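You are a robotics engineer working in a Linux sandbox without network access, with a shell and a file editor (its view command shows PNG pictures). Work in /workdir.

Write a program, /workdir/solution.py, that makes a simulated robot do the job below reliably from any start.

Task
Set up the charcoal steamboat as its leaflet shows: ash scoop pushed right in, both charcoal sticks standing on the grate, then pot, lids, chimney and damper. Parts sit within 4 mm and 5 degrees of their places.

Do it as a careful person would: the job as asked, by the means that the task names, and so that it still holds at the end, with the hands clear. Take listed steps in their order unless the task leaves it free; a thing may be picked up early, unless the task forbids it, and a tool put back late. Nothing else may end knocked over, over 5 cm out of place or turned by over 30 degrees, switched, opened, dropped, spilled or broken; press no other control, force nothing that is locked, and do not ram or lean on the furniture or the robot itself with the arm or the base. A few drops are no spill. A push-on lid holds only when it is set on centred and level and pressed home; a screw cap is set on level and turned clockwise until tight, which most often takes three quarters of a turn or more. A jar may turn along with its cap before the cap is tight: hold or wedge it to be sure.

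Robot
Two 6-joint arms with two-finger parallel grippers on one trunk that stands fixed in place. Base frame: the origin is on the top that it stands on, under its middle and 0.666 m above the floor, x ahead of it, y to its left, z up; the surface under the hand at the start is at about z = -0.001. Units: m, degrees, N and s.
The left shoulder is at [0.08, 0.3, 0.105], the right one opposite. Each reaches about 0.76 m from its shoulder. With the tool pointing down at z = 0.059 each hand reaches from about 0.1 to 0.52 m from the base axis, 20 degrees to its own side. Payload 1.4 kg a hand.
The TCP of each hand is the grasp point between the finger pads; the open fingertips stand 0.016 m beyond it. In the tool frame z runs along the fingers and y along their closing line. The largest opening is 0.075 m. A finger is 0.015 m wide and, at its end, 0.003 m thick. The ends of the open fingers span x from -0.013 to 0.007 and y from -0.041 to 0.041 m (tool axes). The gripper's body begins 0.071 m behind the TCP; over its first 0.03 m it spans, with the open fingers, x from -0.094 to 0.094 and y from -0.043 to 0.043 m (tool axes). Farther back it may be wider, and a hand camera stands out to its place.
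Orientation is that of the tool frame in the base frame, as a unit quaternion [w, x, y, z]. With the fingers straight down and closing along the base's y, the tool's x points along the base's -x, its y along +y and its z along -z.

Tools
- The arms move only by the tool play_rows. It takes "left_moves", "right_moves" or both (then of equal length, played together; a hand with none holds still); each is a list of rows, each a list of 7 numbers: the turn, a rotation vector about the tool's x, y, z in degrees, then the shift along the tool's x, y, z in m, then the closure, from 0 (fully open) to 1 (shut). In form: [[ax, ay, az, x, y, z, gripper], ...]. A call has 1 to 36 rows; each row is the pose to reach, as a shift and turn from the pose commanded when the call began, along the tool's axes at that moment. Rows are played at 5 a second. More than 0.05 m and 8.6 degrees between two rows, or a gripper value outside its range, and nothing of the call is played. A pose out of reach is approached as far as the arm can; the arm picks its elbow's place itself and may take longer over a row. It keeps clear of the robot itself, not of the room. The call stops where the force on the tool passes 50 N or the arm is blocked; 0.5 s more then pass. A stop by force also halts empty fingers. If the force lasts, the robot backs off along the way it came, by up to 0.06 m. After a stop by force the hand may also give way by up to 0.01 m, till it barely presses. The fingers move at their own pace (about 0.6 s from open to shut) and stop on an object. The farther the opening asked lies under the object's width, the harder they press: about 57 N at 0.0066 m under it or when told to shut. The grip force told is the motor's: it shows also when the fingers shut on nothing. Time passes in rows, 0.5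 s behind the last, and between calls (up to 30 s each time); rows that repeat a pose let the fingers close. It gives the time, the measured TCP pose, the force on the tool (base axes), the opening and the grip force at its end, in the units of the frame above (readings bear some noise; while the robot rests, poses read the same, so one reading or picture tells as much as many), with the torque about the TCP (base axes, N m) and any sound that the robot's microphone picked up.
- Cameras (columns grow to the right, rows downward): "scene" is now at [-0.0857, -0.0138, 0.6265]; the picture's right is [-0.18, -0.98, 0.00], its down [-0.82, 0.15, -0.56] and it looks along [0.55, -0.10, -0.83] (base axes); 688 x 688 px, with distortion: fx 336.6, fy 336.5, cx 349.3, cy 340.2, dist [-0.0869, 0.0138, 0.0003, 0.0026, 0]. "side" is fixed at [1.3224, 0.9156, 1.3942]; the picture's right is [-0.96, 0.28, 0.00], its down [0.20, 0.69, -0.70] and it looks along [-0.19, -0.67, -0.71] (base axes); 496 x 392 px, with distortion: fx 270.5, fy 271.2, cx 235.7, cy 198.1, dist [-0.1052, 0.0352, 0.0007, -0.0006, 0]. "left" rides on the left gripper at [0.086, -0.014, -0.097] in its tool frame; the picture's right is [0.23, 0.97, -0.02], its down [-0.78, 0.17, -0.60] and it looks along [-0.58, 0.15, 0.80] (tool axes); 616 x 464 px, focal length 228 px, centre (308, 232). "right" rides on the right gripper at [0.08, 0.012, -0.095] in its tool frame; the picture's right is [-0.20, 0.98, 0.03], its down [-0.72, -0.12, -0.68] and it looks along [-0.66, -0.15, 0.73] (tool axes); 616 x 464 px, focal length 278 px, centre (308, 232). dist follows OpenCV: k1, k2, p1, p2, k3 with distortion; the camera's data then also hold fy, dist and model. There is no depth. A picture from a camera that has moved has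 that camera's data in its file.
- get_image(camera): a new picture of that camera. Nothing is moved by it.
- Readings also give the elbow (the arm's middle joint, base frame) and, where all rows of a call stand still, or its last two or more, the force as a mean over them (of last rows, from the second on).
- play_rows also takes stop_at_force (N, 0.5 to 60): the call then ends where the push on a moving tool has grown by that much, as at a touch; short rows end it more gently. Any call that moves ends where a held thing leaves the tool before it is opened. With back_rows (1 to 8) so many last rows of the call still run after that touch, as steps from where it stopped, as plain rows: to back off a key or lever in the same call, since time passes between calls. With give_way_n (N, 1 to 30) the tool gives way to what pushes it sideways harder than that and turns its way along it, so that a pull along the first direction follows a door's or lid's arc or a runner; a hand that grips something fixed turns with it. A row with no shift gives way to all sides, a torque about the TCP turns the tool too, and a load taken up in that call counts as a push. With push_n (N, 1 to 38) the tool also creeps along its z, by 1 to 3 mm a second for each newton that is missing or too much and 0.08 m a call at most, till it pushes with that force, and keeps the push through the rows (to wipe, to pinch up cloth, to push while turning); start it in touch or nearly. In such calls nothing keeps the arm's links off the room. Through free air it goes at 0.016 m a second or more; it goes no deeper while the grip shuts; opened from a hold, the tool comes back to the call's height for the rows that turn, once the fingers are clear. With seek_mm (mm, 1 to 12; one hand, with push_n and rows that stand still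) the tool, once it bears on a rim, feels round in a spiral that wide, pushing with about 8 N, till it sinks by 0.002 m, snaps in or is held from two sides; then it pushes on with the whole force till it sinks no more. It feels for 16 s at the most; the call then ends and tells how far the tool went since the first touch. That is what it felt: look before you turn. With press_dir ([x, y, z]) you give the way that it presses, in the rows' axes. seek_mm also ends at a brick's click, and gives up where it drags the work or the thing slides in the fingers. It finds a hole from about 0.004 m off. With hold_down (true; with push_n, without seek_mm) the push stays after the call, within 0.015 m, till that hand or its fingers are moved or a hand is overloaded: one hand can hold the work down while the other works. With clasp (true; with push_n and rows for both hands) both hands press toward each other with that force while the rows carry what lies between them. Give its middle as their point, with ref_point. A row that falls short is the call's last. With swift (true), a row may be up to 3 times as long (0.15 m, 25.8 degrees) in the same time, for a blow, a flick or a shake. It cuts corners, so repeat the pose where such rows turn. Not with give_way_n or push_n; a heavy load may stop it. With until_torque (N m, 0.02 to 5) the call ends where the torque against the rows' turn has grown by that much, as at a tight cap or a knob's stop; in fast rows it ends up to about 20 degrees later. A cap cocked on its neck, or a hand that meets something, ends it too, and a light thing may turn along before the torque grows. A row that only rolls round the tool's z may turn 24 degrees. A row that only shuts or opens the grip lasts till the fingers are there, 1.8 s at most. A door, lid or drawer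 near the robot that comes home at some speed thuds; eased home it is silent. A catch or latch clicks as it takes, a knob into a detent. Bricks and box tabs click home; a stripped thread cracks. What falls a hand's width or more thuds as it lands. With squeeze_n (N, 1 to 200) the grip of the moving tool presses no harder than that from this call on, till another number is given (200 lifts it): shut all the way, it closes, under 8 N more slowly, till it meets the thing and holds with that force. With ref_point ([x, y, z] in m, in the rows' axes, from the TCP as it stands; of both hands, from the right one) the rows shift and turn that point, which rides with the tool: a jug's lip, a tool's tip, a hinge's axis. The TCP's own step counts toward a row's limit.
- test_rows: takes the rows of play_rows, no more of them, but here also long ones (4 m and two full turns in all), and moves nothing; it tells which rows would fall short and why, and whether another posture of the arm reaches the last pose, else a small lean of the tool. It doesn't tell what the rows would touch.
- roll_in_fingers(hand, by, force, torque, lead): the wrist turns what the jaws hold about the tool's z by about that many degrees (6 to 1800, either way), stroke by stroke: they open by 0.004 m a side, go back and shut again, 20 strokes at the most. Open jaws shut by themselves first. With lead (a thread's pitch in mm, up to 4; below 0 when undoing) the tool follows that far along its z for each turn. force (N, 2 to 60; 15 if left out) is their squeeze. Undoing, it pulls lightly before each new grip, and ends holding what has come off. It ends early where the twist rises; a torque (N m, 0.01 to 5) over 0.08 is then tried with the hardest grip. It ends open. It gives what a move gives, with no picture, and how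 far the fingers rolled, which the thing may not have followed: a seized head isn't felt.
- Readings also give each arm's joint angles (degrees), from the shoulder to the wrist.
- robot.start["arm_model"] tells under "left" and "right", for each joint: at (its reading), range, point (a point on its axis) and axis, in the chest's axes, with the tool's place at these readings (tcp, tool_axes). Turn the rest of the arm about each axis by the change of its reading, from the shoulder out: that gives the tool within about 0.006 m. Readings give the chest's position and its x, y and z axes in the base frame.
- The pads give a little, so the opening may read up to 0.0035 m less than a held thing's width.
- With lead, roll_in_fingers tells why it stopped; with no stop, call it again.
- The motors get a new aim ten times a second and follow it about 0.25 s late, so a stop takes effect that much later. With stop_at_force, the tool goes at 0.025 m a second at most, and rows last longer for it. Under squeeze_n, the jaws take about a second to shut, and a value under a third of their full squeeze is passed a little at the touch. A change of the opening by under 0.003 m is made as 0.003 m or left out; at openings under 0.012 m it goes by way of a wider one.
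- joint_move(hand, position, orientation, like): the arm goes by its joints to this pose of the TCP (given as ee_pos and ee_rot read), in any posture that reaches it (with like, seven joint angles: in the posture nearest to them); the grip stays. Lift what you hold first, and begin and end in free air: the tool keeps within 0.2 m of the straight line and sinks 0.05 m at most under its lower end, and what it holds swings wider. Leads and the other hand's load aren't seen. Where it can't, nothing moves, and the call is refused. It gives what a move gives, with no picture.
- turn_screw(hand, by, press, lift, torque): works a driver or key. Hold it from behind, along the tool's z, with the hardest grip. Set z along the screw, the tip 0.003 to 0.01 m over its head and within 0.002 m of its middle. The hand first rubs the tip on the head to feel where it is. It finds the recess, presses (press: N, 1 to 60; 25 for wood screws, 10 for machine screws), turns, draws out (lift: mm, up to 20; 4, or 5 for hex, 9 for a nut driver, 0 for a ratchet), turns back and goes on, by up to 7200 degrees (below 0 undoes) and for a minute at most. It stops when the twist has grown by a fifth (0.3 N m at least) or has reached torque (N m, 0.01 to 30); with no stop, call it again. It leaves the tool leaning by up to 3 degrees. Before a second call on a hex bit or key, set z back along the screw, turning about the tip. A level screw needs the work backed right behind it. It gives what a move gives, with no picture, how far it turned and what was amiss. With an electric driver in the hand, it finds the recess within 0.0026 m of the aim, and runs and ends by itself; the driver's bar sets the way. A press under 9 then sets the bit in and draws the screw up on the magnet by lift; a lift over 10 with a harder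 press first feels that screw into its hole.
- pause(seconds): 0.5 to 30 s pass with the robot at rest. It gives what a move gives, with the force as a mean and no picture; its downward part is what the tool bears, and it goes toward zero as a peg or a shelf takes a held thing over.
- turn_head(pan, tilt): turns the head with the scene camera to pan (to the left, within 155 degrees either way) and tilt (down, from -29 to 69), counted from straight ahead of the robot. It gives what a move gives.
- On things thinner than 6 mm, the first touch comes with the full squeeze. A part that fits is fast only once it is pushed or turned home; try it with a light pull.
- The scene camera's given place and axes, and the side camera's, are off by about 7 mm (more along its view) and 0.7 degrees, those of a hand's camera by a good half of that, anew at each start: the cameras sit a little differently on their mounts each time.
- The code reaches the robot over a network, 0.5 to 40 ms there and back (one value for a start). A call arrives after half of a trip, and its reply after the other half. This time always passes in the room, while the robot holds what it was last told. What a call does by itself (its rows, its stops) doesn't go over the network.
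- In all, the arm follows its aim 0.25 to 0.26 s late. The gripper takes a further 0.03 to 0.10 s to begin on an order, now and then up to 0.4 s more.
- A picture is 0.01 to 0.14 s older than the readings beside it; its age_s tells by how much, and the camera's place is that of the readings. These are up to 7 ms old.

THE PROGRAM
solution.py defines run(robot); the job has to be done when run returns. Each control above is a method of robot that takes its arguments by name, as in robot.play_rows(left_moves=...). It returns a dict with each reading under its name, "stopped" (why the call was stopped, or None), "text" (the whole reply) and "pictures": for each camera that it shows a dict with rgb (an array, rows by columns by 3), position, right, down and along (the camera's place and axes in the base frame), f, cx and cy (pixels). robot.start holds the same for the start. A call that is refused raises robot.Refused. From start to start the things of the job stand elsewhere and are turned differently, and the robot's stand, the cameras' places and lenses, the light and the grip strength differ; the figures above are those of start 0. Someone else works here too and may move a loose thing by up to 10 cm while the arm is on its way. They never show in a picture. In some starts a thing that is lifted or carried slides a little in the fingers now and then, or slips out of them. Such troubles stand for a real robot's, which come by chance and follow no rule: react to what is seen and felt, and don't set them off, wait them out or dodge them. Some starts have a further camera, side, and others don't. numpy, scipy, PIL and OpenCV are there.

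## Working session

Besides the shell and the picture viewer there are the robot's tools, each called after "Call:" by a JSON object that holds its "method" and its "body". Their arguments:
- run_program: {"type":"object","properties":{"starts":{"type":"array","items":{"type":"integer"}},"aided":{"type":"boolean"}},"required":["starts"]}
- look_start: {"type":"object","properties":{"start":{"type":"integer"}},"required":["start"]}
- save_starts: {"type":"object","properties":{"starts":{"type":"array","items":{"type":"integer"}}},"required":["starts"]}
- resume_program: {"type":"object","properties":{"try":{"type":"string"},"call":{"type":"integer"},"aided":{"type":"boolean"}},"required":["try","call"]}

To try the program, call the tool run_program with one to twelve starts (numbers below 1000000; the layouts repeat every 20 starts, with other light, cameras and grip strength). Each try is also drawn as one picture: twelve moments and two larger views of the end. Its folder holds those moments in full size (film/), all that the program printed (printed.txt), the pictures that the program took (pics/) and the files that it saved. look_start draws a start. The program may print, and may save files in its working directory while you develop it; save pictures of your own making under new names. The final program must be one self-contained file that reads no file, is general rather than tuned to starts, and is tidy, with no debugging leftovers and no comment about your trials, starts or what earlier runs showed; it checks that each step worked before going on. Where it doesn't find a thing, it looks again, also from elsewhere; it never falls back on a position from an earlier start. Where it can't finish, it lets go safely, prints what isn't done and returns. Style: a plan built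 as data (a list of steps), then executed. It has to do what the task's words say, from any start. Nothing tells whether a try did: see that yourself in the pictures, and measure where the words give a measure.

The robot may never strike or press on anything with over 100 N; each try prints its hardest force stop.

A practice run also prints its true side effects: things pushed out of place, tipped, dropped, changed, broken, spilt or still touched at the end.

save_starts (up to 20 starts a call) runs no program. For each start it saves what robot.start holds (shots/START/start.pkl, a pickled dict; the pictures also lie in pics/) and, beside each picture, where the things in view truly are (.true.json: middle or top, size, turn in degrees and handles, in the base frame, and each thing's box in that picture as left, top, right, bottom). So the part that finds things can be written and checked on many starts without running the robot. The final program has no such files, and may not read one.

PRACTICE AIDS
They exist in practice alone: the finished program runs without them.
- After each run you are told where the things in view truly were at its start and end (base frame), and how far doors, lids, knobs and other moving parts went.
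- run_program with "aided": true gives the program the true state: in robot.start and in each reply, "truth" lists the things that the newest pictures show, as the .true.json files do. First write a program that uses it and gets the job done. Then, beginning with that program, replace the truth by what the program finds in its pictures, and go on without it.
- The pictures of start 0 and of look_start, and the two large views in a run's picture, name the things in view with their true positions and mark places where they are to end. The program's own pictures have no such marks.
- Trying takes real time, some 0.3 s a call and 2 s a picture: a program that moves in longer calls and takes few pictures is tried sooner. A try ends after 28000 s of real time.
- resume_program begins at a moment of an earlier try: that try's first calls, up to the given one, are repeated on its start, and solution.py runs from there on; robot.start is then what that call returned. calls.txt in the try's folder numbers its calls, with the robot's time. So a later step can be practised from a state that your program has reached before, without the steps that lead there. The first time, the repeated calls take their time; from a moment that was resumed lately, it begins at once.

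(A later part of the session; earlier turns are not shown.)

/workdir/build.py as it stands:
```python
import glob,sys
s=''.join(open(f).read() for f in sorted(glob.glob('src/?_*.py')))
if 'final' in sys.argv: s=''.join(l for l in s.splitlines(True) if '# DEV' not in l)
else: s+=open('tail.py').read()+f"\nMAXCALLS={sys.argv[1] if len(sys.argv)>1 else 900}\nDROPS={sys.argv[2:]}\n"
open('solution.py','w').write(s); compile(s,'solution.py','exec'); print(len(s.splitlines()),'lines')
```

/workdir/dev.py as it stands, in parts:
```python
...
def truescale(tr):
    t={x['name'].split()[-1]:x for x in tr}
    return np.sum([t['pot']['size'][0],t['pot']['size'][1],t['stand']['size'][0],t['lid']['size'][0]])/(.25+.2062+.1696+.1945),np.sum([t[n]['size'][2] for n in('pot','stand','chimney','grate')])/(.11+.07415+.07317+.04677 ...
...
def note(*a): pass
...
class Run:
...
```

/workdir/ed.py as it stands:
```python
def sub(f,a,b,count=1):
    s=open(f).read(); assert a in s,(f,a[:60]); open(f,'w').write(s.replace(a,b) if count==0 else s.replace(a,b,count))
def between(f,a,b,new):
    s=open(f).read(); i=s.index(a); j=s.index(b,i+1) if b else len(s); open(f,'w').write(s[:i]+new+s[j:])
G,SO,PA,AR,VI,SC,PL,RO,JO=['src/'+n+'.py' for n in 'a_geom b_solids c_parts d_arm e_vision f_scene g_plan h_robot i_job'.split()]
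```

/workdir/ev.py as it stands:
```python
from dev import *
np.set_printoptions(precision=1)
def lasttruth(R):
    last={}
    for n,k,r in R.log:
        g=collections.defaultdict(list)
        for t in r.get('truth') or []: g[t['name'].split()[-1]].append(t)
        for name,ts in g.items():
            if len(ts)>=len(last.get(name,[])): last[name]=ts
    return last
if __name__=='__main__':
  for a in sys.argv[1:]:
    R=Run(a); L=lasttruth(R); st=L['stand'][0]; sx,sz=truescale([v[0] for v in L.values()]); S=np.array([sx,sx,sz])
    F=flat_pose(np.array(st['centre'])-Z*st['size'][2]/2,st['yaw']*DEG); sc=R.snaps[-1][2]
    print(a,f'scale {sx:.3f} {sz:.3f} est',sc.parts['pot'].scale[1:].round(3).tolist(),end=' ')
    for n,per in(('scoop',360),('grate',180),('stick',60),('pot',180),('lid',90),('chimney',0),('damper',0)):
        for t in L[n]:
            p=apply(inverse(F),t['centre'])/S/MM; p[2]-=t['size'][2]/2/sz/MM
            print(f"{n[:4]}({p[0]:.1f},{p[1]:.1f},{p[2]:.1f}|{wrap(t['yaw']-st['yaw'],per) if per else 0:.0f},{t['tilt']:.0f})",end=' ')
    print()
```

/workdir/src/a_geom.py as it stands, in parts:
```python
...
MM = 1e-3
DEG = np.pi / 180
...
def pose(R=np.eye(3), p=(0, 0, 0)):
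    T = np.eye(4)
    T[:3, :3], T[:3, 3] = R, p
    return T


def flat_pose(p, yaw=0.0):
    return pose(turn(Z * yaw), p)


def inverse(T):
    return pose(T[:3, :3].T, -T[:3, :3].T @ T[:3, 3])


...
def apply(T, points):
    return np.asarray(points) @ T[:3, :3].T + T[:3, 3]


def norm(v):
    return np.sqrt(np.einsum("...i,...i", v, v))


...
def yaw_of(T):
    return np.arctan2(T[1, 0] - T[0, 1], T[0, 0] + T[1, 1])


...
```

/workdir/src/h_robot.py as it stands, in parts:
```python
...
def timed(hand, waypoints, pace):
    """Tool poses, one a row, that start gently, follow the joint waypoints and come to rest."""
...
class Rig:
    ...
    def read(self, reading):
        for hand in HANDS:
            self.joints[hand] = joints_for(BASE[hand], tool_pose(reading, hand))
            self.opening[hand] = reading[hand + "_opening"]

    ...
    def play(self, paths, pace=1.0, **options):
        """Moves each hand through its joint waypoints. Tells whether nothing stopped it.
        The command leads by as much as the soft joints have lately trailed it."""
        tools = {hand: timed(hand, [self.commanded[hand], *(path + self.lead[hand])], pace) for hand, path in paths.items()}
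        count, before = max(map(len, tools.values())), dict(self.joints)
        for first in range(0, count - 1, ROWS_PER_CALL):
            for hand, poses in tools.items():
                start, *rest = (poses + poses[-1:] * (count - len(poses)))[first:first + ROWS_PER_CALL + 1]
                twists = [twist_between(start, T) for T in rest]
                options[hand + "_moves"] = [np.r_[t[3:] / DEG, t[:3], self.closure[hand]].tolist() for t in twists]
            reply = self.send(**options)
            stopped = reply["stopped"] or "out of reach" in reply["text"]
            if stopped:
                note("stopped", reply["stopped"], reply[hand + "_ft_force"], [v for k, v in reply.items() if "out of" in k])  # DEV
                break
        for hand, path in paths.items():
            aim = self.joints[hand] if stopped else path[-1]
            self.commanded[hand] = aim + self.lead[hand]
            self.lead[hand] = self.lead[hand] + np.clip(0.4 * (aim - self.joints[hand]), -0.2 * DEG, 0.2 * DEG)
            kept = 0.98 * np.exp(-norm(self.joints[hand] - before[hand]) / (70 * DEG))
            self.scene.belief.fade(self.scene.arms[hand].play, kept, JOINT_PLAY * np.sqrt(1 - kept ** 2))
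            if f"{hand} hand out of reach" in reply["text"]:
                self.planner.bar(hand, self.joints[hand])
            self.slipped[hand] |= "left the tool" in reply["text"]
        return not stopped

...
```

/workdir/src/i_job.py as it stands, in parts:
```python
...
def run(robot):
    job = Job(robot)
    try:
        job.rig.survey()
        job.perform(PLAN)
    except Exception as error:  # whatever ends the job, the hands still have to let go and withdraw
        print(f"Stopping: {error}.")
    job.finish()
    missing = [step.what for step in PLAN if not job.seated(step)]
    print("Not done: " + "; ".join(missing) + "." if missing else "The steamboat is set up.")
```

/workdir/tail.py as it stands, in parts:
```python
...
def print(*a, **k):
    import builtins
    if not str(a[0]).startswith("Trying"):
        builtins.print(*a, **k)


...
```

```bash
cd /workdir && cat > e2.py <<'EOF'
from ed import *
sub(RO,'''        tools = {hand: timed(hand, [self.commanded[hand], *(path + self.lead[hand])], pace) for hand, path in paths.items()}
''','''        tools = {hand: timed(hand, [self.commanded[hand], *(path + self.lead[hand])], pace)
                 for hand, path in paths.items()}
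''')
sub(JO,'''        print(f"Stopping: {error}.")
''','''        print(f"Stopping: {error}.")
        note(traceback.format_exc())  # DEV
''')
EOF
python e2.py && python build.py 800
```

```text
2103 lines
```

Call:
{"method": "run_program", "body": {"starts": [64,65,73,75,78,63,74,67], "aided": true}}

```text
start 64: the program ran to its end; ended at 576 s after 351 calls; force stops 0; side effects: none; picture: runs/020_start64/film.png
truly, at the start (base frame, m): ash scoop middle [0.26, -0.166, 0.015], turned -90.0 degrees; fire grate middle [0.245, 0.082, 0.024], turned -12.0 degrees; charcoal stick middle [0.142, 0.23, 0.003], turned 87.0 degrees; charcoal stick middle [0.23, 0.206, 0.022], turned 100.0 degrees; steamboat pot middle [0.373, 0.162, 0.053], turned 126.0 degrees; half lid middle [0.391, -0.294, 0.015], turned 88.0 degrees; half lid middle [0.28, -0.292, 0.015], turned -89.0 degrees; chimney middle [0.458, -0.131, 0.036], turned 167.0 degrees; damper middle [0.418, -0.069, 0.019], turned 62.0 degrees; staff t-shirt middle [0.275, 0.439, 0.031], its own corners (two of the hem, then the upper outer ends) [[0.188, 0.429, -0.004], [0.285, 0.456, -0.007], [0.202, 0.318, 0.003], [0.21, 0.493, -0.007]], the middle of its top edge [0.379, 0.409, -0.004], 12% lying open; light soy bottle middle [0.594, -0.425, 0.112], turned 108.0 degrees; steamboat board middle [0.328, -0.054, -0.003], turned -89.0 degrees; steamboat stand middle [0.279, -0.055, 0.037], turned -89.0 degrees; steamboat leaflet middle [0.586, -0.068, 0.106], turned -89.0 degrees
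truly, at the end (base frame, m): ash scoop middle [0.242, -0.054, 0.026], turned -90.0 degrees; fire grate middle [0.279, -0.055, 0.065], turned 91.0 degrees; charcoal stick middle [0.279, -0.037, 0.069], turned -30.0 degrees; steamboat pot middle [0.279, -0.053, 0.115], turned 91.0 degrees; half lid middle [0.279, -0.009, 0.133], turned -178.0 degrees; half lid middle [0.281, -0.098, 0.133], turned 1.0 degrees; chimney middle [0.28, -0.053, 0.181], turned 167.0 degrees; damper middle [0.281, -0.054, 0.224], turned -27.0 degrees; staff t-shirt middle [0.275, 0.439, 0.031], its own corners (two of the hem, then the upper outer ends) [[0.188, 0.429, -0.004], [0.285, 0.456, -0.007], [0.202, 0.318, 0.003], [0.21, 0.493, -0.007]], the middle of its top edge [0.379, 0.409, -0.004], 12% lying open; light soy bottle middle [0.594, -0.425, 0.112], turned 108.0 degrees; steamboat stand middle [0.279, -0.055, 0.037], turned -89.0 degrees; steamboat board middle [0.328, -0.054, -0.003], turned -89.0 degrees; folded staff t-shirt middle [0.118, 0.676, 0.019], turned -88.0 degrees; folded staff t-shirt middle [0.113, 0.67, 0.001], turned -91.0 degrees; steamboat leaflet middle [0.586, -0.068, 0.106], turned -89.0 degrees
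The steamboat is set up.
1051 s real, 213 s cpu

start 65: the program ran to its end; ended at 846 s after 491 calls; force stops 0; side effects: none; picture: runs/020_start65/film.png
truly, at the start (base frame, m): ash scoop middle [0.335, -0.103, 0.022], turned 87.0 degrees; fire grate middle [0.289, 0.21, 0.033], turned 22.0 degrees; charcoal stick middle [0.264, 0.353, 0.031], turned 60.0 degrees; charcoal stick middle [0.152, 0.387, 0.018], turned -5.0 degrees; steamboat pot middle [0.447, 0.284, 0.069], turned 91.0 degrees; half lid middle [0.48, -0.227, 0.021], turned -78.0 degrees; half lid middle [0.353, -0.259, 0.021], turned 140.0 degrees; chimney middle [0.519, -0.04, 0.048], turned -5.0 degrees; damper middle [0.485, 0.05, 0.026], turned 61.0 degrees; steamboat stand middle [0.338, 0.029, 0.049], turned -87.0 degrees; steamboat board middle [0.393, 0.032, 0.0], turned -87.0 degrees; staff t-shirt middle [0.306, 0.602, 0.042], its own corners (two of the hem, then the upper outer ends) [[0.205, 0.588, -0.003], [0.316, 0.623, -0.005], [0.228, 0.459, 0.006], [0.228, 0.663, -0.006]], the middle of its top edge [0.427, 0.574, -0.002], 12% lying open; steamboat leaflet middle [0.687, 0.048, 0.148], turned -87.0 degrees
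truly, at the end (base frame, m): ash scoop middle [0.297, 0.026, 0.035], turned -86.0 degrees; fire grate middle [0.337, 0.029, 0.085], turned -87.0 degrees; charcoal stick middle [0.34, 0.006, 0.089], turned -27.0 degrees; charcoal stick middle [0.338, 0.05, 0.089], turned 154.0 degrees; steamboat pot middle [0.34, 0.028, 0.145], turned 91.0 degrees; half lid middle [0.342, -0.023, 0.168], turned 3.0 degrees; half lid middle [0.337, 0.08, 0.168], turned -176.0 degrees; chimney middle [0.341, 0.028, 0.228], turned -29.0 degrees; damper middle [0.341, 0.027, 0.281], turned 91.0 degrees; staff t-shirt middle [0.306, 0.602, 0.042], its own corners (two of the hem, then the upper outer ends) [[0.205, 0.588, -0.003], [0.316, 0.623, -0.005], [0.228, 0.459, 0.006], [0.228, 0.663, -0.006]], the middle of its top edge [0.427, 0.574, -0.002], 12% lying open; steamboat stand middle [0.338, 0.029, 0.049], turned -87.0 degrees; steamboat board middle [0.393, 0.032, 0.0], turned -87.0 degrees
The steamboat is set up.
1520 s real, 262 s cpu

start 73: the program ran to its end; ended at 580 s after 350 calls; force stops 0; side effects: none; picture: runs/020_start73/film.png
truly, at the start (base frame, m): ash scoop middle [0.222, -0.19, 0.016], turned 83.0 degrees; fire grate middle [0.245, 0.094, 0.025], turned -50.0 degrees; charcoal stick middle [0.132, 0.146, 0.013], turned 33.0 degrees; charcoal stick middle [0.231, 0.189, 0.023], turned 144.0 degrees; steamboat pot middle [0.385, 0.154, 0.052], turned 175.0 degrees; half lid middle [0.342, -0.327, 0.016], turned -94.0 degrees; half lid middle [0.235, -0.305, 0.016], turned -107.0 degrees; chimney middle [0.423, -0.128, 0.036], turned 67.0 degrees; damper middle [0.436, -0.07, 0.02], turned 53.0 degrees; staff t-shirt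 middle [0.316, 0.426, 0.034], its own corners (two of the hem, then the upper outer ends) [[0.226, 0.425, -0.002], [0.327, 0.442, -0.005], [0.229, 0.311, 0.005], [0.255, 0.488, -0.005]], the middle of its top edge [0.417, 0.385, -0.002], 12% lying open; steamboat leaflet middle [0.578, -0.11, 0.107], turned -94.0 degrees; steamboat board middle [0.318, -0.079, -0.001], turned -95.0 degrees; steamboat stand middle [0.269, -0.075, 0.037], turned -95.0 degrees
truly, at the end (base frame, m): ash scoop middle [0.233, -0.071, 0.026], turned -95.0 degrees; fire grate middle [0.268, -0.074, 0.064], turned -96.0 degrees; charcoal stick middle [0.268, -0.096, 0.067], turned -36.0 degrees; charcoal stick middle [0.27, -0.056, 0.067], turned 85.0 degrees; steamboat pot middle [0.269, -0.076, 0.11], turned 85.0 degrees; half lid middle [0.265, -0.12, 0.127], turned -6.0 degrees; half lid middle [0.274, -0.03, 0.127], turned 174.0 degrees; chimney middle [0.269, -0.076, 0.174], turned 30.0 degrees; damper middle [0.269, -0.076, 0.214], turned 16.0 degrees; staff t-shirt middle [0.316, 0.426, 0.034], its own corners (two of the hem, then the upper outer ends) [[0.226, 0.425, -0.002], [0.327, 0.442, -0.005], [0.229, 0.311, 0.005], [0.255, 0.488, -0.005]], the middle of its top edge [0.417, 0.385, -0.002], 12% lying open; steamboat stand middle [0.269, -0.075, 0.037], turned -95.0 degrees; steamboat board middle [0.318, -0.079, -0.001], turned -95.0 degrees; folded staff t-shirt middle [0.181, 0.683, 0.021], turned -94.0 degrees; folded staff t-shirt middle [0.175, 0.677, 0.003], turned -97.0 degrees; steamboat leaflet middle [0.578, -0.11, 0.107], turned -94.0 degrees
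The steamboat is set up.
1087 s real, 162 s cpu

start 75: the program ran to its end; ended at 699 s after 432 calls; force stops 0; side effects: none; picture: runs/020_start75/film.png
truly, at the start (base frame, m): ash scoop middle [0.323, -0.088, 0.024], turned -98.0 degrees; fire grate middle [0.301, 0.215, 0.034], turned -168.0 degrees; charcoal stick middle [0.301, 0.297, 0.032], turned -53.0 degrees; charcoal stick middle [0.189, 0.352, 0.02], turned 129.0 degrees; steamboat pot middle [0.451, 0.3, 0.066], turned 82.0 degrees; half lid middle [0.529, -0.279, 0.024], turned 111.0 degrees; half lid middle [0.31, -0.257, 0.024], turned -71.0 degrees; chimney middle [0.543, -0.03, 0.047], turned 176.0 degrees; damper middle [0.503, 0.09, 0.028], turned 46.0 degrees; vacuum flask middle [0.228, -0.503, 0.14], turned 61.0 degrees; steamboat stand middle [0.355, 0.04, 0.048], turned -89.0 degrees; steamboat board middle [0.409, 0.042, 0.005], turned -89.0 degrees; rice wine bottle middle [0.57, 0.56, 0.132], turned -23.0 degrees; staff t-shirt middle [0.34, 0.609, 0.045], its own corners (two of the hem, then the upper outer ends) [[0.24, 0.597, 0.004], [0.351, 0.63, 0.0], [0.258, 0.469, 0.011], [0.264, 0.671, 0.0]], the middle of its top edge [0.46, 0.577, 0.004], 12% lying open; steamboat leaflet middle [0.703, 0.04, 0.141], turned -89.0 degrees
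truly, at the end (base frame, m): ash scoop middle [0.312, 0.039, 0.036], turned -89.0 degrees; fire grate middle [0.354, 0.041, 0.079], turned 91.0 degrees; charcoal stick middle [0.355, 0.017, 0.083], turned -150.0 degrees; charcoal stick middle [0.354, 0.064, 0.083], turned -28.0 degrees; steamboat pot middle [0.354, 0.042, 0.132], turned 92.0 degrees; half lid middle [0.353, 0.096, 0.152], turned -178.0 degrees; half lid middle [0.355, -0.012, 0.152], turned 1.0 degrees; chimney middle [0.355, 0.042, 0.205], turned 173.0 degrees; damper middle [0.356, 0.042, 0.251], turned 77.0 degrees; vacuum flask middle [0.228, -0.503, 0.14], turned 61.0 degrees; staff t-shirt middle [0.34, 0.609, 0.045], its own corners (two of the hem, then the upper outer ends) [[0.24, 0.597, 0.004], [0.351, 0.63, 0.0], [0.258, 0.469, 0.011], [0.264, 0.671, 0.0]], the middle of its top edge [0.46, 0.577, 0.004], 12% lying open; rice wine bottle middle [0.57, 0.56, 0.132], turned -23.0 degrees; steamboat stand middle [0.355, 0.04, 0.048], turned -89.0 degrees; steamboat board middle [0.409, 0.042, 0.005], turned -89.0 degrees
The steamboat is set up.
1288 s real, 200 s cpu

start 78: the program ran to its end; ended at 594 s after 386 calls; force stops 0; side effects: none; picture: runs/020_start78/film.png
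truly, at the start (base frame, m): ash scoop middle [0.268, -0.132, 0.02], turned 90.0 degrees; fire grate middle [0.232, 0.142, 0.029], turned 103.0 degrees; charcoal stick middle [0.126, 0.246, 0.01], turned 92.0 degrees; charcoal stick middle [0.215, 0.296, 0.027], turned 24.0 degrees; steamboat pot middle [0.384, 0.204, 0.056], turned -47.0 degrees; half lid middle [0.421, -0.225, 0.02], turned 108.0 degrees; half lid middle [0.296, -0.249, 0.02], turned 93.0 degrees; chimney middle [0.427, -0.084, 0.04], turned -166.0 degrees; staff t-shirt middle [0.259, 0.48, 0.036], its own corners (two of the hem, then the upper outer ends) [[0.172, 0.466, 0.002], [0.268, 0.498, 0.0], [0.192, 0.356, 0.009], [0.192, 0.531, -0.001]], the middle of its top edge [0.363, 0.456, 0.002], 12% lying open; bean paste jar middle [0.616, -0.464, 0.058], turned -56.0 degrees; steamboat board middle [0.333, -0.008, 0.003], turned -87.0 degrees; steamboat stand middle [0.284, -0.011, 0.041], turned -87.0 degrees; steamboat leaflet middle [0.585, 0.006, 0.111], turned -87.0 degrees
truly, at the end (base frame, m): fire grate middle [0.283, -0.011, 0.068], turned 93.0 degrees; charcoal stick middle [0.282, 0.007, 0.071], turned -28.0 degrees; charcoal stick middle [0.284, -0.03, 0.071], turned -147.0 degrees; steamboat pot middle [0.283, -0.012, 0.114], turned -87.0 degrees; half lid middle [0.281, 0.033, 0.131], turned -177.0 degrees; half lid middle [0.285, -0.055, 0.131], turned 3.0 degrees; chimney middle [0.283, -0.011, 0.177], turned 169.0 degrees; damper middle [0.284, -0.012, 0.218], turned -162.0 degrees; staff t-shirt middle [0.259, 0.48, 0.036], its own corners (two of the hem, then the upper outer ends) [[0.172, 0.466, 0.002], [0.268, 0.498, 0.0], [0.192, 0.356, 0.009], [0.192, 0.531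, -0.001]], the middle of its top edge [0.363, 0.456, 0.002], 12% lying open; bean paste jar middle [0.616, -0.464, 0.058], turned -56.0 degrees; steamboat stand middle [0.284, -0.011, 0.041], turned -87.0 degrees; steamboat board middle [0.333, -0.008, 0.003], turned -87.0 degrees; folded staff t-shirt middle [0.092, 0.709, 0.024], turned -86.0 degrees; folded staff t-shirt middle [0.087, 0.703, 0.007], turned -88.0 degrees
The steamboat is set up.
1110 s real, 196 s cpu

start 63: the program ran to its end; ended at 664 s after 428 calls; force stops 0; side effects: none; picture: runs/020_start63/film.png
truly, at the start (base frame, m): ash scoop middle [0.244, 0.002, 0.02], turned 88.0 degrees; fire grate middle [0.236, 0.297, 0.03], turned 41.0 degrees; charcoal stick middle [0.192, 0.357, 0.028], turned 27.0 degrees; charcoal stick middle [0.202, 0.409, 0.028], turned -78.0 degrees; steamboat pot middle [0.402, 0.319, 0.061], turned -113.0 degrees; half lid middle [0.391, -0.109, 0.02], turned 102.0 degrees; half lid middle [0.283, -0.126, 0.02], turned 87.0 degrees; chimney middle [0.442, 0.03, 0.043], turned 127.0 degrees; damper middle [0.428, 0.109, 0.024], turned -103.0 degrees; steamboat board middle [0.334, 0.123, 0.001], turned -92.0 degrees; steamboat stand middle [0.281, 0.125, 0.043], turned -92.0 degrees; steamboat leaflet middle [0.608, 0.119, 0.118], turned -92.0 degrees; staff t-shirt middle [0.3, 0.64, 0.038], its own corners (two of the hem, then the upper outer ends) [[0.208, 0.635, -0.001], [0.31, 0.658, -0.003], [0.219, 0.517, 0.007], [0.234, 0.7, -0.004]], the middle of its top edge [0.406, 0.606, 0.0], 12% lying open
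truly, at the end (base frame, m): ash scoop middle [0.244, 0.127, 0.032], turned -92.0 degrees; fire grate middle [0.28, 0.124, 0.074], turned -92.0 degrees; charcoal stick middle [0.281, 0.104, 0.077], turned -152.0 degrees; charcoal stick middle [0.28, 0.144, 0.077], turned 87.0 degrees; steamboat pot middle [0.281, 0.125, 0.126], turned -91.0 degrees; half lid middle [0.283, 0.171, 0.145], turned 179.0 degrees; half lid middle [0.279, 0.077, 0.145], turned -2.0 degrees; chimney middle [0.281, 0.125, 0.196], turned 36.0 degrees; damper middle [0.281, 0.126, 0.241], turned -165.0 degrees; steamboat stand middle [0.281, 0.125, 0.043], turned -92.0 degrees; steamboat board middle [0.334, 0.123, 0.001], turned -92.0 degrees; peanuts jar middle [0.047, 0.554, 0.058], turned 41.0 degrees; staff t-shirt middle [0.3, 0.64, 0.038], its own corners (two of the hem, then the upper outer ends) [[0.208, 0.635, -0.001], [0.31, 0.658, -0.003], [0.219, 0.517, 0.007], [0.234, 0.7, -0.004]], the middle of its top edge [0.406, 0.606, 0.0], 12% lying open; steamboat leaflet middle [0.608, 0.119, 0.118], turned -92.0 degrees
The steamboat is set up.
1235 s real, 175 s cpu

start 74: the program ran to its end; ended at 534 s after 331 calls; force stops 0; side effects: none; picture: runs/020_start74/film.png
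truly, at the start (base frame, m): ash scoop middle [0.247, -0.238, 0.019], turned 68.0 degrees; fire grate middle [0.248, 0.046, 0.029], turned -35.0 degrees; charcoal stick middle [0.189, 0.165, 0.027], turned -28.0 degrees; charcoal stick middle [0.186, 0.227, 0.027], turned 79.0 degrees; steamboat pot middle [0.378, 0.137, 0.061], turned 58.0 degrees; half lid middle [0.432, -0.343, 0.018], turned 92.0 degrees; half lid middle [0.284, -0.367, 0.018], turned 85.0 degrees; chimney middle [0.416, -0.203, 0.042], turned 169.0 degrees; damper middle [0.434, -0.093, 0.023], turned 111.0 degrees; black vinegar bottle middle [0.491, 0.45, 0.119], turned 11.0 degrees; staff t-shirt middle [0.264, 0.415, 0.036], its own corners (two of the hem, then the upper outer ends) [[0.173, 0.404, -0.003], [0.273, 0.433, -0.005], [0.191, 0.288, 0.006], [0.196, 0.471, -0.006]], the middle of its top edge [0.372, 0.387, -0.002], 12% lying open; steamboat board middle [0.328, -0.097, -0.001], turned -88.0 degrees; steamboat stand middle [0.278, -0.099, 0.042], turned -88.0 degrees; steamboat leaflet middle [0.595, -0.093, 0.126], turned -88.0 degrees; light soy bottle middle [0.053, -0.529, 0.119], turned -124.0 degrees
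truly, at the end (base frame, m): ash scoop middle [0.241, -0.101, 0.031], turned -88.0 degrees; fire grate middle [0.277, -0.099, 0.074], turned -89.0 degrees; charcoal stick middle [0.278, -0.118, 0.078], turned -149.0 degrees; charcoal stick middle [0.278, -0.081, 0.078], turned -28.0 degrees; steamboat pot middle [0.279, -0.1, 0.128], turned 91.0 degrees; half lid middle [0.28, -0.145, 0.147], turned 1.0 degrees; half lid middle [0.277, -0.053, 0.147], turned -178.0 degrees; chimney middle [0.28, -0.099, 0.2], turned 113.0 degrees; damper middle [0.28, -0.099, 0.247], turned 22.0 degrees; staff t-shirt middle [0.264, 0.415, 0.036], its own corners (two of the hem, then the upper outer ends) [[0.173, 0.404, -0.003], [0.273, 0.433, -0.005], [0.191, 0.288, 0.006], [0.196, 0.471, -0.006]], the middle of its top edge [0.372, 0.387, -0.002], 12% lying open; black vinegar bottle middle [0.491, 0.45, 0.119], turned 11.0 degrees; light soy bottle middle [0.053, -0.529, 0.119], turned -124.0 degrees; steamboat stand middle [0.278, -0.099, 0.042], turned -88.0 degrees; steamboat board middle [0.328, -0.097, -0.001], turned -88.0 degrees; folded staff t-shirt middle [0.096, 0.659, 0.023], turned -87.0 degrees; folded staff t-shirt middle [0.091, 0.653, 0.003], turned -90.0 degrees
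The steamboat is set up.
990 s real, 149 s cpu

start 67: the program ran to its end; ended at 553 s after 339 calls; force stops 0; side effects: none; picture: runs/020_start67/film.png
truly, at the start (base frame, m): ash scoop middle [0.206, 0.031, 0.018], turned 50.0 degrees; fire grate middle [0.366, 0.242, 0.026], turned -131.0 degrees; charcoal stick middle [0.334, 0.352, 0.015], turned 115.0 degrees; charcoal stick middle [0.43, 0.389, 0.025], turned 161.0 degrees; steamboat pot middle [0.526, 0.208, 0.053], turned -144.0 degrees; half lid middle [0.234, -0.199, 0.017], turned -33.0 degrees; half lid middle [0.11, -0.115, 0.017], turned 62.0 degrees; chimney middle [0.363, -0.1, 0.038], turned 96.0 degrees; damper middle [0.446, 0.064, 0.021], turned 133.0 degrees; oyster sauce bottle middle [0.238, -0.45, 0.102], turned -172.0 degrees; steamboat stand middle [0.299, 0.102, 0.038], turned -128.0 degrees; steamboat board middle [0.337, 0.072, 0.001], turned -128.0 degrees; staff t-shirt middle [0.61, 0.497, 0.035], its own corners (two of the hem, then the upper outer ends) [[0.534, 0.545, 0.0], [0.629, 0.505, -0.002], [0.474, 0.447, 0.007], [0.593, 0.582, -0.003]], the middle of its top edge [0.673, 0.408, 0.001], 12% lying open; steamboat leaflet middle [0.539, -0.087, 0.108], turned -128.0 degrees
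truly, at the end (base frame, m): ash scoop middle [0.269, 0.125, 0.028], turned -128.0 degrees; fire grate middle [0.299, 0.102, 0.065], turned -128.0 degrees; charcoal stick middle [0.31, 0.117, 0.068], turned -9.0 degrees; charcoal stick middle [0.286, 0.087, 0.068], turned -69.0 degrees; steamboat pot middle [0.299, 0.102, 0.11], turned -129.0 degrees; half lid middle [0.329, 0.14, 0.127], turned 142.0 degrees; half lid middle [0.271, 0.067, 0.127], turned -38.0 degrees; chimney middle [0.299, 0.102, 0.172], turned 57.0 degrees; damper middle [0.299, 0.102, 0.211], turned 155.0 degrees; oyster sauce bottle middle [0.238, -0.45, 0.102], turned -172.0 degrees; steamboat stand middle [0.299, 0.102, 0.038], turned -128.0 degrees; steamboat board middle [0.337, 0.072, 0.001], turned -128.0 degrees; staff t-shirt middle [0.61, 0.497, 0.035], its own corners (two of the hem, then the upper outer ends) [[0.534, 0.545, 0.0], [0.629, 0.505, -0.002], [0.474, 0.447, 0.007], [0.593, 0.582, -0.003]], the middle of its top edge [0.673, 0.408, 0.001], 12% lying open; steamboat leaflet middle [0.539, -0.087, 0.108], turned -128.0 degrees
The steamboat is set up.
1010 s real, 167 s cpu
```

```bash
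cd /workdir; grep "TROUBLE\|RETREAT\|SUSPECT\|stopped\|found" runs/020*/notes.txt | cut -c1-220; python ev.py 64 65 73 75 78 63 74 67
```

```text
runs/020_start63/notes.txt:[98 287s]   SUSPECT pot 0.0 87 True
runs/020_start63/notes.txt:[136 380s] found pot [338.4 301.2  53.7] 68.7 0.1
runs/020_start63/notes.txt:[269 751s] RETREAT [ 1.2 -2.8  1.1] [0. 0. 0.]
runs/020_start64/notes.txt:[205 618s]   SUSPECT second lid 0.0 139 True
runs/020_start64/notes.txt:[205 618s] TROUBLE the second lid isn't where it was
runs/020_start64/notes.txt:[209 631s] found second lid [ 265.1 -229.6   12.2] -88.4 0.1
runs/020_start65/notes.txt:[65 192s]   SUSPECT pot 0.1 127 True
runs/020_start65/notes.txt:[93 240s] RETREAT [-62.5  -1.    0.1] [ 0.  -0.2  0. ]
runs/020_start65/notes.txt:[152 422s] RETREAT [-0.4  2.9 -7. ] [0. 0. 0.]
runs/020_start65/notes.txt:[164 475s] RETREAT [-1.1  2.5 -6.8] [0. 0. 0.]
runs/020_start65/notes.txt:[287 912s] stopped stopped in row 7 (left hand): the force on the tool changed by as much as was asked; the commanded pose now lies on the row's line, as far along as the tool got [0.1, -0.9, -
runs/020_start65/notes.txt:[358 1163s] RETREAT [0.7 1.2 9.4] [-0.5 -0.8  0. ]
runs/020_start73/notes.txt:[57 172s] RETREAT [-55.2   2.5   0.4] [0.  0.8 0. ]
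runs/020_start73/notes.txt:[193 578s]   SUSPECT first lid 0.2 35 True
runs/020_start73/notes.txt:[235 684s]   SUSPECT first lid 0.3 76 True
runs/020_start74/notes.txt:[144 410s] RETREAT [ 2.   2.8 -0.9] [0. 0. 0.]
runs/020_start75/notes.txt:[69 172s] RETREAT [-64.9  -3.6  -0.9] [0.  0.2 0. ]
runs/020_start75/notes.txt:[241 709s] stopped stopped in row 6 (right hand): the held thing left the tool; the commanded pose is now the measured one [2.2, 0.1, 1.0] []
runs/020_start75/notes.txt:[241 709s] TROUBLE the first lid has left the fingers
runs/020_start75/notes.txt:[246 720s] found first lid [ 306.7 -259.5   13.1] -71.6 0.1
64 scale 0.916 0.927 est [0.912, 0.92] scoo(-1.8,-40.4,11.9|-1,0) grat(0.0,0.0,44.2|0,0) stic(-19.7,0.3,50.1|-1,180) stic(19.7,0.7,50.1|-1,0) pot(-2.2,0.0,66.3|0,0) lid(-50.2,0.9,127.8|1,0) lid(47.0,1.4,127.8|0,0) chim(-2.2,1.1,155.8|0,0) damp(-1.1,2.2,221.6|0,0) 
65 scale 1.037 1.148 est [1.031, 1.141] scoo(0.8,-39.6,11.3|1,0) grat(-0.1,-1.0,44.9|0,0) stic(22.2,0.8,50.5|0,0) stic(-20.2,1.1,50.5|1,0) pot(1.1,1.9,65.8|-2,0) lid(50.3,1.2,127.6|0,0) lid(-49.1,1.6,127.6|1,0) chim(1.1,2.8,156.4|0,0) damp(2.1,2.8,221.8|0,0) 
73 scale 0.917 0.875 est [0.912, 0.875] scoo(-0.9,-39.5,10.9|0,0) grat(-1.0,-1.2,44.6|-1,0) stic(22.9,0.9,49.7|-1,0) stic(-20.7,-0.7,49.7|0,0) pot(1.1,0.1,65.7|0,0) lid(49.3,-0.1,126.9|-1,0) lid(-49.4,1.2,126.9|-1,0) chim(1.1,0.1,157.2|0,0) damp(1.1,0.1,221.8|0,0) 
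75 scale 1.085 1.000 est [1.079, 1.0] scoo(0.2,-39.6,11.5|0,0) grat(-0.9,-0.9,44.5|0,0) stic(21.2,-0.4,50.5|-1,0) stic(-22.1,-0.5,50.5|1,0) pot(-1.9,-0.9,66.0|1,0) lid(-51.6,-0.9,128.0|1,0) lid(47.9,-0.8,128.0|0,0) chim(-1.8,0.0,157.5|0,0) damp(-1.8,1.0,222.6|0,0) 
78 scale 0.911 0.875 est [0.908, 0.875] scoo(0.1,-39.6,10.9|-1,0) grat(-0.1,-1.1,44.6|0,0) stic(-19.9,-1.2,50.3|-1,180) stic(20.8,-1.1,50.3|0,0) pot(1.0,-1.2,65.7|0,0) lid(-48.4,-0.8,126.9|0,0) lid(48.3,-1.4,126.9|0,0) chim(-0.1,-1.1,156.0|0,0) damp(1.1,-0.1,221.8|0,0) 
63 scale 0.951 0.977 est [0.947, 0.975] scoo(-0.7,-39.0,11.8|0,0) grat(1.1,-1.0,45.1|0,0) stic(22.1,0.8,50.2|0,0) stic(-19.9,-1.7,50.2|-1,0) pot(0.0,0.0,66.6|1,0) lid(-48.4,0.4,128.0|1,0) lid(50.5,-0.3,128.0|0,0) chim(0.0,0.0,157.2|0,0) damp(-1.1,-0.0,222.2|0,0) 
74 scale 0.926 1.010 est [0.923, 1.008] scoo(0.8,-40.0,12.4|0,0) grat(-0.0,-1.1,45.6|-1,0) stic(20.5,-0.7,51.5|-1,0) stic(-19.4,0.7,51.5|0,0) pot(1.1,1.0,67.4|-1,0) lid(49.7,0.4,127.8|-1,0) lid(-49.7,0.7,127.8|0,0) chim(0.1,2.2,157.0|0,0) damp(0.1,2.2,222.9|0,0) 
67 scale 0.956 0.855 est [0.952, 0.856] scoo(0.4,-39.6,11.7|0,0) grat(0.0,0.0,45.0|0,0) stic(-19.5,-0.6,50.3|-1,0) stic(20.7,-1.1,50.3|-1,0) pot(0.0,0.0,66.1|-1,0) lid(-50.7,0.3,127.5|0,0) lid(46.9,-0.5,127.5|0,0) chim(0.0,0.0,156.7|0,0) damp(0.0,0.0,221.6|0,0) 
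```

```bash
cd /workdir && cat nf.sh; sh nf.sh 65 76 125 '' 170 | head -70
```

```text
d=$(ls -d runs/*_start$1 runs/$1 2>/dev/null | tail -1)
awk -F'[][ ]' -v a=$2 -v b=$3 '$2>=a && $2<=b' $d/notes.txt | grep -v "${4:- look }" | sed -E 's/ [0-9]+s\]/]/; s/ +/ /g' | cut -c1-${5:-100}
[76] glide right [ 0.7 0.5 -0.5] left [-0.7 1. 0.8] 0.3
[78] line up [ 0.4 -1.6 -2. ] 0.5
[79] glide right [-0.5 0.9 1.2] left [0.1 0.5 1. ] 0.4
[81] line up [ 0.4 -1.4 -1.8] 0.5
[82] glide right [-0.4 0.6 1.2] left [0.9 0.3 1. ] 0.3
[84] line up [ 0.2 -0.6 -1.3] 0.4
[85] glide right [-0.2 0.6 1.3] left [ 0.1 -1.4 -0.4] 0.7
[87] line up [0.2 1.9 1. ] 0.9
[88] glide right [-0.2 -1.4 -0.5] left [-0.3 -1.3 -1.6] 0.5
[90] line up [0.4 2.3 2.2] 0.6
[91] glide right [11. -1. -2.6] left [ 4.2 0.1 -0.9] 1.1
[93] line up [-6.8 1.9 -1.6] 1.5
[93] RETREAT [-62.5 -1. 0.1] [ 0. -0.2 0. ]
[94] glide right [-4.8 0.4 1.6] left [-0.7 -0.4 0.9] 0.5
[95] glide right [-14.7 -2.2 -1.6] left [-0.9 -1.3 0.2] 0.5
[96] glide right [-2.2 0.5 83.4] left [-0.3 -1.2 -0.7] 0.7
[99] glide right [-2.2 -3. 0.7] left [-0.8 0.4 -0.4] 0.6
[100] glide right [ 1.2 0.2 -82.7] left [-0.7 -0.7 -1.7] 0.4
[102] line up [0.8 0.6 1.9] 0.5
[103] glide right [-0.7 -0.4 -1.5] left [-0.3 0.8 0.5] 0.6
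[105] line up [ 0.4 -0.5 -0.7] 0.6
[106] glide right [13. 1.5 -0.3] left [-0.4 -0.2 -0.9] 0.5
[108] line up [ 0.7 -0.5 1.7] 0.5
[109] glide right [-0.6 -0.3 -1.1] left [-0.1 0.1 0.5] 0.4
[111] line up [ 0.4 -0.5 -0.9] 0.3
[112] glide right [11. 0.5 0.3] left [-0.5 0.2 -0.3] 0.4
[114] line up [ 1. -0.5 1.3] 0.7
[115] glide right [18.7 1.1 -0.7] left [ 0.6 -1.3 -0.6] 0.6
[117] line up [-0.3 0.9 0.5] 0.3
[119] glide right [24. -0. -0.8] left [-0.5 0.1 -0.3] 0.1
[121] line up [ 0.7 -0.3 0.7] 0.4
[122] glide right [16.4 0.9 -1.8] left [ 4.8 0.5 -1.4] 0.8
[124] sits? scoop [-0.9 0.1 1.6] 0.4
```

```bash
cd /workdir && grep "SITS\|sits\|MOVE" runs/020_start65/notes.txt | cut -c1-170; sh nf.sh 65 270 305 '' 170
```

```text
[24 78s] MOVE scoop right cost 4.5 to [ 332.  -127.1   -0.5] tilt -0.0 width 17.4 slant 0.0 0.0
[45 137s] sits? scoop [-1.   2.1  1.8] 0.2
[49 144s] MOVE scoop right cost 2.4 to [295.9  28.7  14. ] tilt 10.0 width 20.9 slant 1.2 0.0
[124 342s] sits? scoop [-0.9  0.1  1.6] 0.4
[128 354s] SITS? scoop [-1.1 -0.1 -0. ] 1.2
[128 358s] MOVE grate left cost 0.6 to [336.8  30.6  52.2] tilt 40.0 width 11.8 slant 0.2 0.0
[152 422s] sits? grate [-0.5 -0.5 -6.5] 7.4
[164 475s] sits? grate [-0.9 -0.5 -6.4] 6.5
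[176 530s] sits? grate [-0.6 -0.2 -0.4] 0.4
[180 537s] SITS? grate [-0.6  0.3 -0.6] 0.4
[180 557s] MOVE first stick left cost 1.5 to [337.5   9.   58.7] tilt 20.0 width 29.5 slant 0.3 0.0
[206 621s] sits? first stick [ 0.6 -0.1  0.8] 0.2
[210 629s] SITS? first stick [ 0.6 -0.3  0.8] 0.7
[210 680s] MOVE second stick left cost 3.7 to [335.5  52.4  57.9] tilt 20.0 width 29.5 slant 0.0 0.0
[234 759s] sits? second stick [ 1.  -0.4  0.8] 0.5
[238 770s] SITS? second stick [ 1.1 -0.3  0.8] 0.8
[238 789s] MOVE pot left cost 0.3 to [336.3  30.4  75.9] tilt 30.0 width 47.2 slant 0.1 0.0
[286 904s] sits? pot [ 1.6 -0.1 -0.4] 0.6
[291 920s] SITS? pot [ 0.8  0.1 -0.6] 1.9
[291 938s] MOVE second lid right cost 0.2 to [336.5  29.8 146.6] tilt 30.0 width 21.4 slant 0.4 0.0
[325 1025s] sits? second lid [0.9 0.4 0.5] 0.4
[329 1033s] SITS? second lid [ 1.   0.2 -0.3] 0.4
[329 1034s] MOVE first lid right cost 1.0 to [337.1  31.2 146.2] tilt 50.0 width 21.4 slant 0.1 0.0
[375 1204s] sits? first lid [ 0.  -0.8  1.2] 0.3
[380 1219s] SITS? first lid [ 0.2  0.1 -0.1] 0.3
[380 1222s] MOVE chimney right cost 0.5 to [337.8  31.3 180.2] tilt 45.0 width 44.8 slant 0.3 0.0
[413 1296s] sits? chimney [ 0.1 -0.6 -0.3] 0.1
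[418 1313s] SITS? chimney [-0.  -0.1 -0.5] 0.1
[418 1332s] MOVE damper left cost 3.7 to [451.9 155.1   0. ] tilt -30.0 width 21.4 slant 0.3 0.0
[442 1397s] sits? damper [0.4 0.8 0.8] 0.4
[446 1410s] MOVE damper left cost 1.0 to [336.9  31.1 253.2] tilt 45.0 width 21.4 slant 0.5 0.0
[485 1505s] sits? damper [ 1.6 -1.1  1.2] 0.9
[489 1514s] SITS? damper [ 1.7 -1.1  1.1] 0.5
[271] line up [-0.6 1.2 -0.8] 0.4
[272] glide left [ 0.1 -0.6 0.8] left [ 0.4 -0.6 0.5] 0.2
[274] line up [-0.6 1.2 -0.6] 0.4
[275] glide left [ 0.1 -0.6 0.6] left [-0.5 0. -1.5] 0.2
[277] line up [ 0.9 -0.2 1.6] 0.2
[278] glide left [-0.7 0.2 -1.6] left [-0.8 0.1 -1.8] 0.2
[280] line up [ 1.1 -0.4 1.6] 0.1
[281] glide left [-1. 0.3 -1.6] left [-0.3 0.1 -0.7] 0.1
[283] line up [0.6 0.2 0.4] 0.3
[284] glide left [-0.8 -0.1 -5.5] left [-1.3 0.2 -1.8] 0.3
[286] sits? pot [ 1.6 -0.1 -0.4] 0.6
[287] stopped stopped in row 7 (left hand): the force on the tool changed by as much as was asked; the commanded pose now lies on the row's line, as far along as the tool
[287] glide left [0. 0. 0.] left [ 1.4 -0.4 1.8] 0.4
[289] glide left [ 0. 0. 54.7] left [-1.7 0.8 -0.8] 0.5
[291] SITS? pot [ 0.8 0.1 -0.6] 1.9
[291] MOVE second lid right cost 0.2 to [336.5 29.8 146.6] tilt 30.0 width 21.4 slant 0.4 0.0
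[297] glide right [ 2.4 0.6 -7.9] left [1.7 0.7 1.2] 0.8
[298] glide right [ 1.7 0.6 -28.8] left [ 1.7 -0.4 0.3] 0.6
[300] glide right [1.5 1. 0.4] left [0. 1.1 1.3] 0.2
[302] glide right [0.3 0.6 1.6] left [ 0. -0.1 1. ] 0.1
[304] opening 21.0 for 21.4
[305] glide right [ 0. 0. 40.] left [ 1.4 -0.5 2.3] 0.6
```

```bash
cd /workdir && cat > t32.py <<'EOF'
from ev import *
import re
rows=collections.defaultdict(list)
for d in sorted(glob.glob('runs/01[6-9]_*')+glob.glob('runs/02*_*')):
    if not os.path.exists(d+'/log.pkl') or 'set up' not in open(d+'/printed.txt').read(): continue
    R=Run(os.path.basename(d)); L=lasttruth(R)
    if 'stand' not in L: continue
    st=L['stand'][0]; sx,sz=truescale([v[0] for v in L.values()])
    F=flat_pose(np.array(st['centre']),st['yaw']*DEG); sc=R.snaps[-1][2]; G=flat_pose(sc.parts['stand'].pose[:3,3],yaw_of(sc.parts['stand'].pose))
    for n,b in sc.parts.items():
        k=n.split()[-1]
        if k=='stand': continue
        e=apply(inverse(G),b.middle)[:2]/MM
        t=min((apply(inverse(F),t['centre'])[:2]/MM for t in L[k]),key=lambda p:norm(p-e))
        nom={'scoop':(0,-39.5),'stick':(21*np.sign(t[0]),0),'lid':(49.3*np.sign(t[0]),0)}.get(k,(0,0))
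        rows[k].append(np.r_[t-np.array(nom)*sx,e-np.array(nom)*sx])
for k,r in rows.items():
    r=np.array(r); print(k,len(r),'true mean',r[:,:2].mean(0),'sd',r[:,:2].std(0),'worst',np.sort(norm(r[:,:2]))[-5:],'| est-true mean',(r[:,2:]-r[:,:2]).mean(0),'sd',(r[:,2:]-r[:,:2]).std(0),'est worst',np.sort(norm(r[:,2:]))[-4:])
EOF
python t32.py
```

```text
pot 33 true mean [-0.4  0.1] sd [1. 1.] worst [2.2 2.2 2.2 2.2 2.8] | est-true mean [ 0.3 -0.3] sd [0.8 0.6] est worst [2.2 2.3 2.5 2.6]
lid 66 true mean [-0.6  0.2] sd [1.2 1. ] worst [2.7 2.9 3.4 3.6 3.9] | est-true mean [ 0.3 -0.2] sd [0.9 0.6] est worst [3.  3.4 3.9 3.9]
grate 33 true mean [-0.1 -0.5] sd [0.8 0.8] worst [1.4 2.  2.  2.  2. ] | est-true mean [0.2 0. ] sd [0.5 0.4] est worst [1.7 1.7 1.8 1.9]
scoop 33 true mean [-0.1 -0.2] sd [1.  0.3] worst [1.6 1.8 1.8 1.8 1.8] | est-true mean [0. 0.] sd [0.8 0.5] est worst [1.8 1.9 2.1 3.1]
chimney 33 true mean [-0.3  0.6] sd [1.  1.1] worst [2.2 2.2 2.8 3.  3.2] | est-true mean [ 0.1 -0.6] sd [0.9 0.6] est worst [2.8 3.  3.2 3.4]
damper 33 true mean [-0.3  1. ] sd [1.3 1.1] worst [2.8 3.  3.2 3.6 4.1] | est-true mean [ 0.2 -0.5] sd [0.9 0.5] est worst [2.8 3.  3.  3.6]
stick 66 true mean [0.4 0.1] sd [1.2 0.9] worst [2.3 2.3 2.5 3.  3.5] | est-true mean [-0.1  0. ] sd [0.5 0.4] est worst [2.3 2.4 2.5 3.7]
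```

```bash
cd /workdir && sed -i "s#glob.glob('runs/01\[6-9\]_\*')#glob.glob('runs/019_*')#" t32.py && python t32.py; for k in lid damper stick chimney pot; do echo $k; grep -h "sits? .*$k" runs/019*/notes.txt runs/020*/notes.txt | sed -E 's/.*\[ *([-0-9. ]+)\] ([0-9.]+)/\1 \2/' | awk '{printf "%.1f/%.1f ", sqrt($1*$1+$2*$2), $3}'; echo; done
```

```text
pot 17 true mean [-0.3  0.3] sd [1.  0.8] worst [1.4 1.4 2.  2.2 2.2] | est-true mean [ 0.5 -0.4] sd [0.7 0.6] est worst [1.5 1.6 1.7 2.3]
lid 34 true mean [-0.8  0.4] sd [1.1 0.8] worst [2.4 2.4 2.7 2.9 3.6] | est-true mean [ 0.6 -0.2] sd [0.8 0.6] est worst [2.  2.1 2.3 2.3]
grate 17 true mean [-0.1 -0.4] sd [0.7 0.7] worst [1.4 1.4 1.4 1.4 1.4] | est-true mean [ 0.2 -0.1] sd [0.4 0.4] est worst [1.2 1.3 1.7 1.7]
scoop 17 true mean [-0.3 -0.2] sd [0.9 0.3] worst [1.  1.1 1.6 1.8 1.8] | est-true mean [0.2 0. ] sd [0.7 0.5] est worst [1.5 1.6 1.6 1.8]
chimney 17 true mean [-0.3  0.9] sd [0.9 1. ] worst [2.  2.  2.2 2.2 3.2] | est-true mean [ 0.6 -0.5] sd [0.9 0.7] est worst [2.  2.  2.1 3. ]
damper 17 true mean [-0.   1.2] sd [1.1 1. ] worst [2.2 2.2 2.2 3.2 3.6] | est-true mean [ 0.3 -0.5] sd [0.9 0.5] est worst [2.2 2.5 2.8 3. ]
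stick 34 true mean [0.4 0.1] sd [1.  0.9] worst [1.9 1.9 1.9 2.  3. ] | est-true mean [-0.1  0. ] sd [0.6 0.4] est worst [2.  2.2 2.3 2.4]
lid
1.1/-0.1 1.8/-0.1 1.2/-0.2 0.4/-0.2 0.7/-0.0 1.2/-0.5 1.1/-0.3 0.6/-0.0 0.6/-0.2 0.5/0.1 1.0/0.0 0.3/-0.1 0.6/-0.1 1.2/0.1 1.7/-0.1 0.5/-0.0 0.4/0.2 0.9/0.1 0.6/0.2 1.1/0.0 2.8/1.1 0.9/0.2 1.5/0.8 1.4/0.4 0.6/0.3 1.0/0.5 0.8/1.2 1.6/0.1 0.9/0.1 0.6/1.7 0.5/0.3 0.0/0.3 0.3/-0.3 0.3/-0.1 0.6/0.2 0.7/0.2 1.1/-0.3 0.4/0.0 
damper
1.2/1.1 1.2/1.4 1.1/0.9 1.1/1.3 0.5/2.4 0.9/1.3 0.9/2.2 1.9/2.1 1.7/0.2 1.7/0.5 1.3/2.3 1.3/1.0 0.9/0.8 1.9/1.2 0.6/1.2 0.4/2.0 1.2/1.6 2.2/0.6 0.4/0.8 1.3/1.5 
stick
0.8/0.4 1.4/0.7 1.1/0.4 1.0/0.5 0.4/0.5 1.2/0.7 0.6/0.3 1.3/0.2 1.1/2.0 1.2/0.8 1.1/1.1 1.2/1.0 0.8/0.9 0.9/0.5 0.2/0.5 1.2/0.4 0.4/0.4 0.8/0.5 0.4/0.4 0.9/0.4 0.8/0.5 0.7/0.3 0.6/0.8 1.1/0.8 0.7/0.8 0.7/0.2 2.6/0.4 0.4/0.4 0.2/0.3 2.0/-0.9 1.5/0.3 0.6/0.7 0.1/0.6 0.9/1.2 0.5/0.3 
chimney
1.0/0.0 0.5/-0.7 1.2/-0.2 0.9/-0.3 0.8/-0.6 0.1/-1.1 1.0/-0.1 0.8/-1.1 1.2/-0.2 0.5/-0.9 0.6/-0.1 0.6/-0.3 0.5/0.2 0.6/-0.3 0.3/-0.2 0.9/-0.2 0.8/-1.0 
pot
0.6/-0.1 0.9/-0.4 0.4/0.3 1.0/-0.4 0.4/-0.4 0.4/-0.0 0.5/0.1 0.9/0.1 0.4/-0.4 0.8/0.3 0.4/0.4 1.6/-0.4 0.6/-0.4 1.1/-0.5 1.7/-0.4 0.3/-0.2 1.1/0.4 
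```

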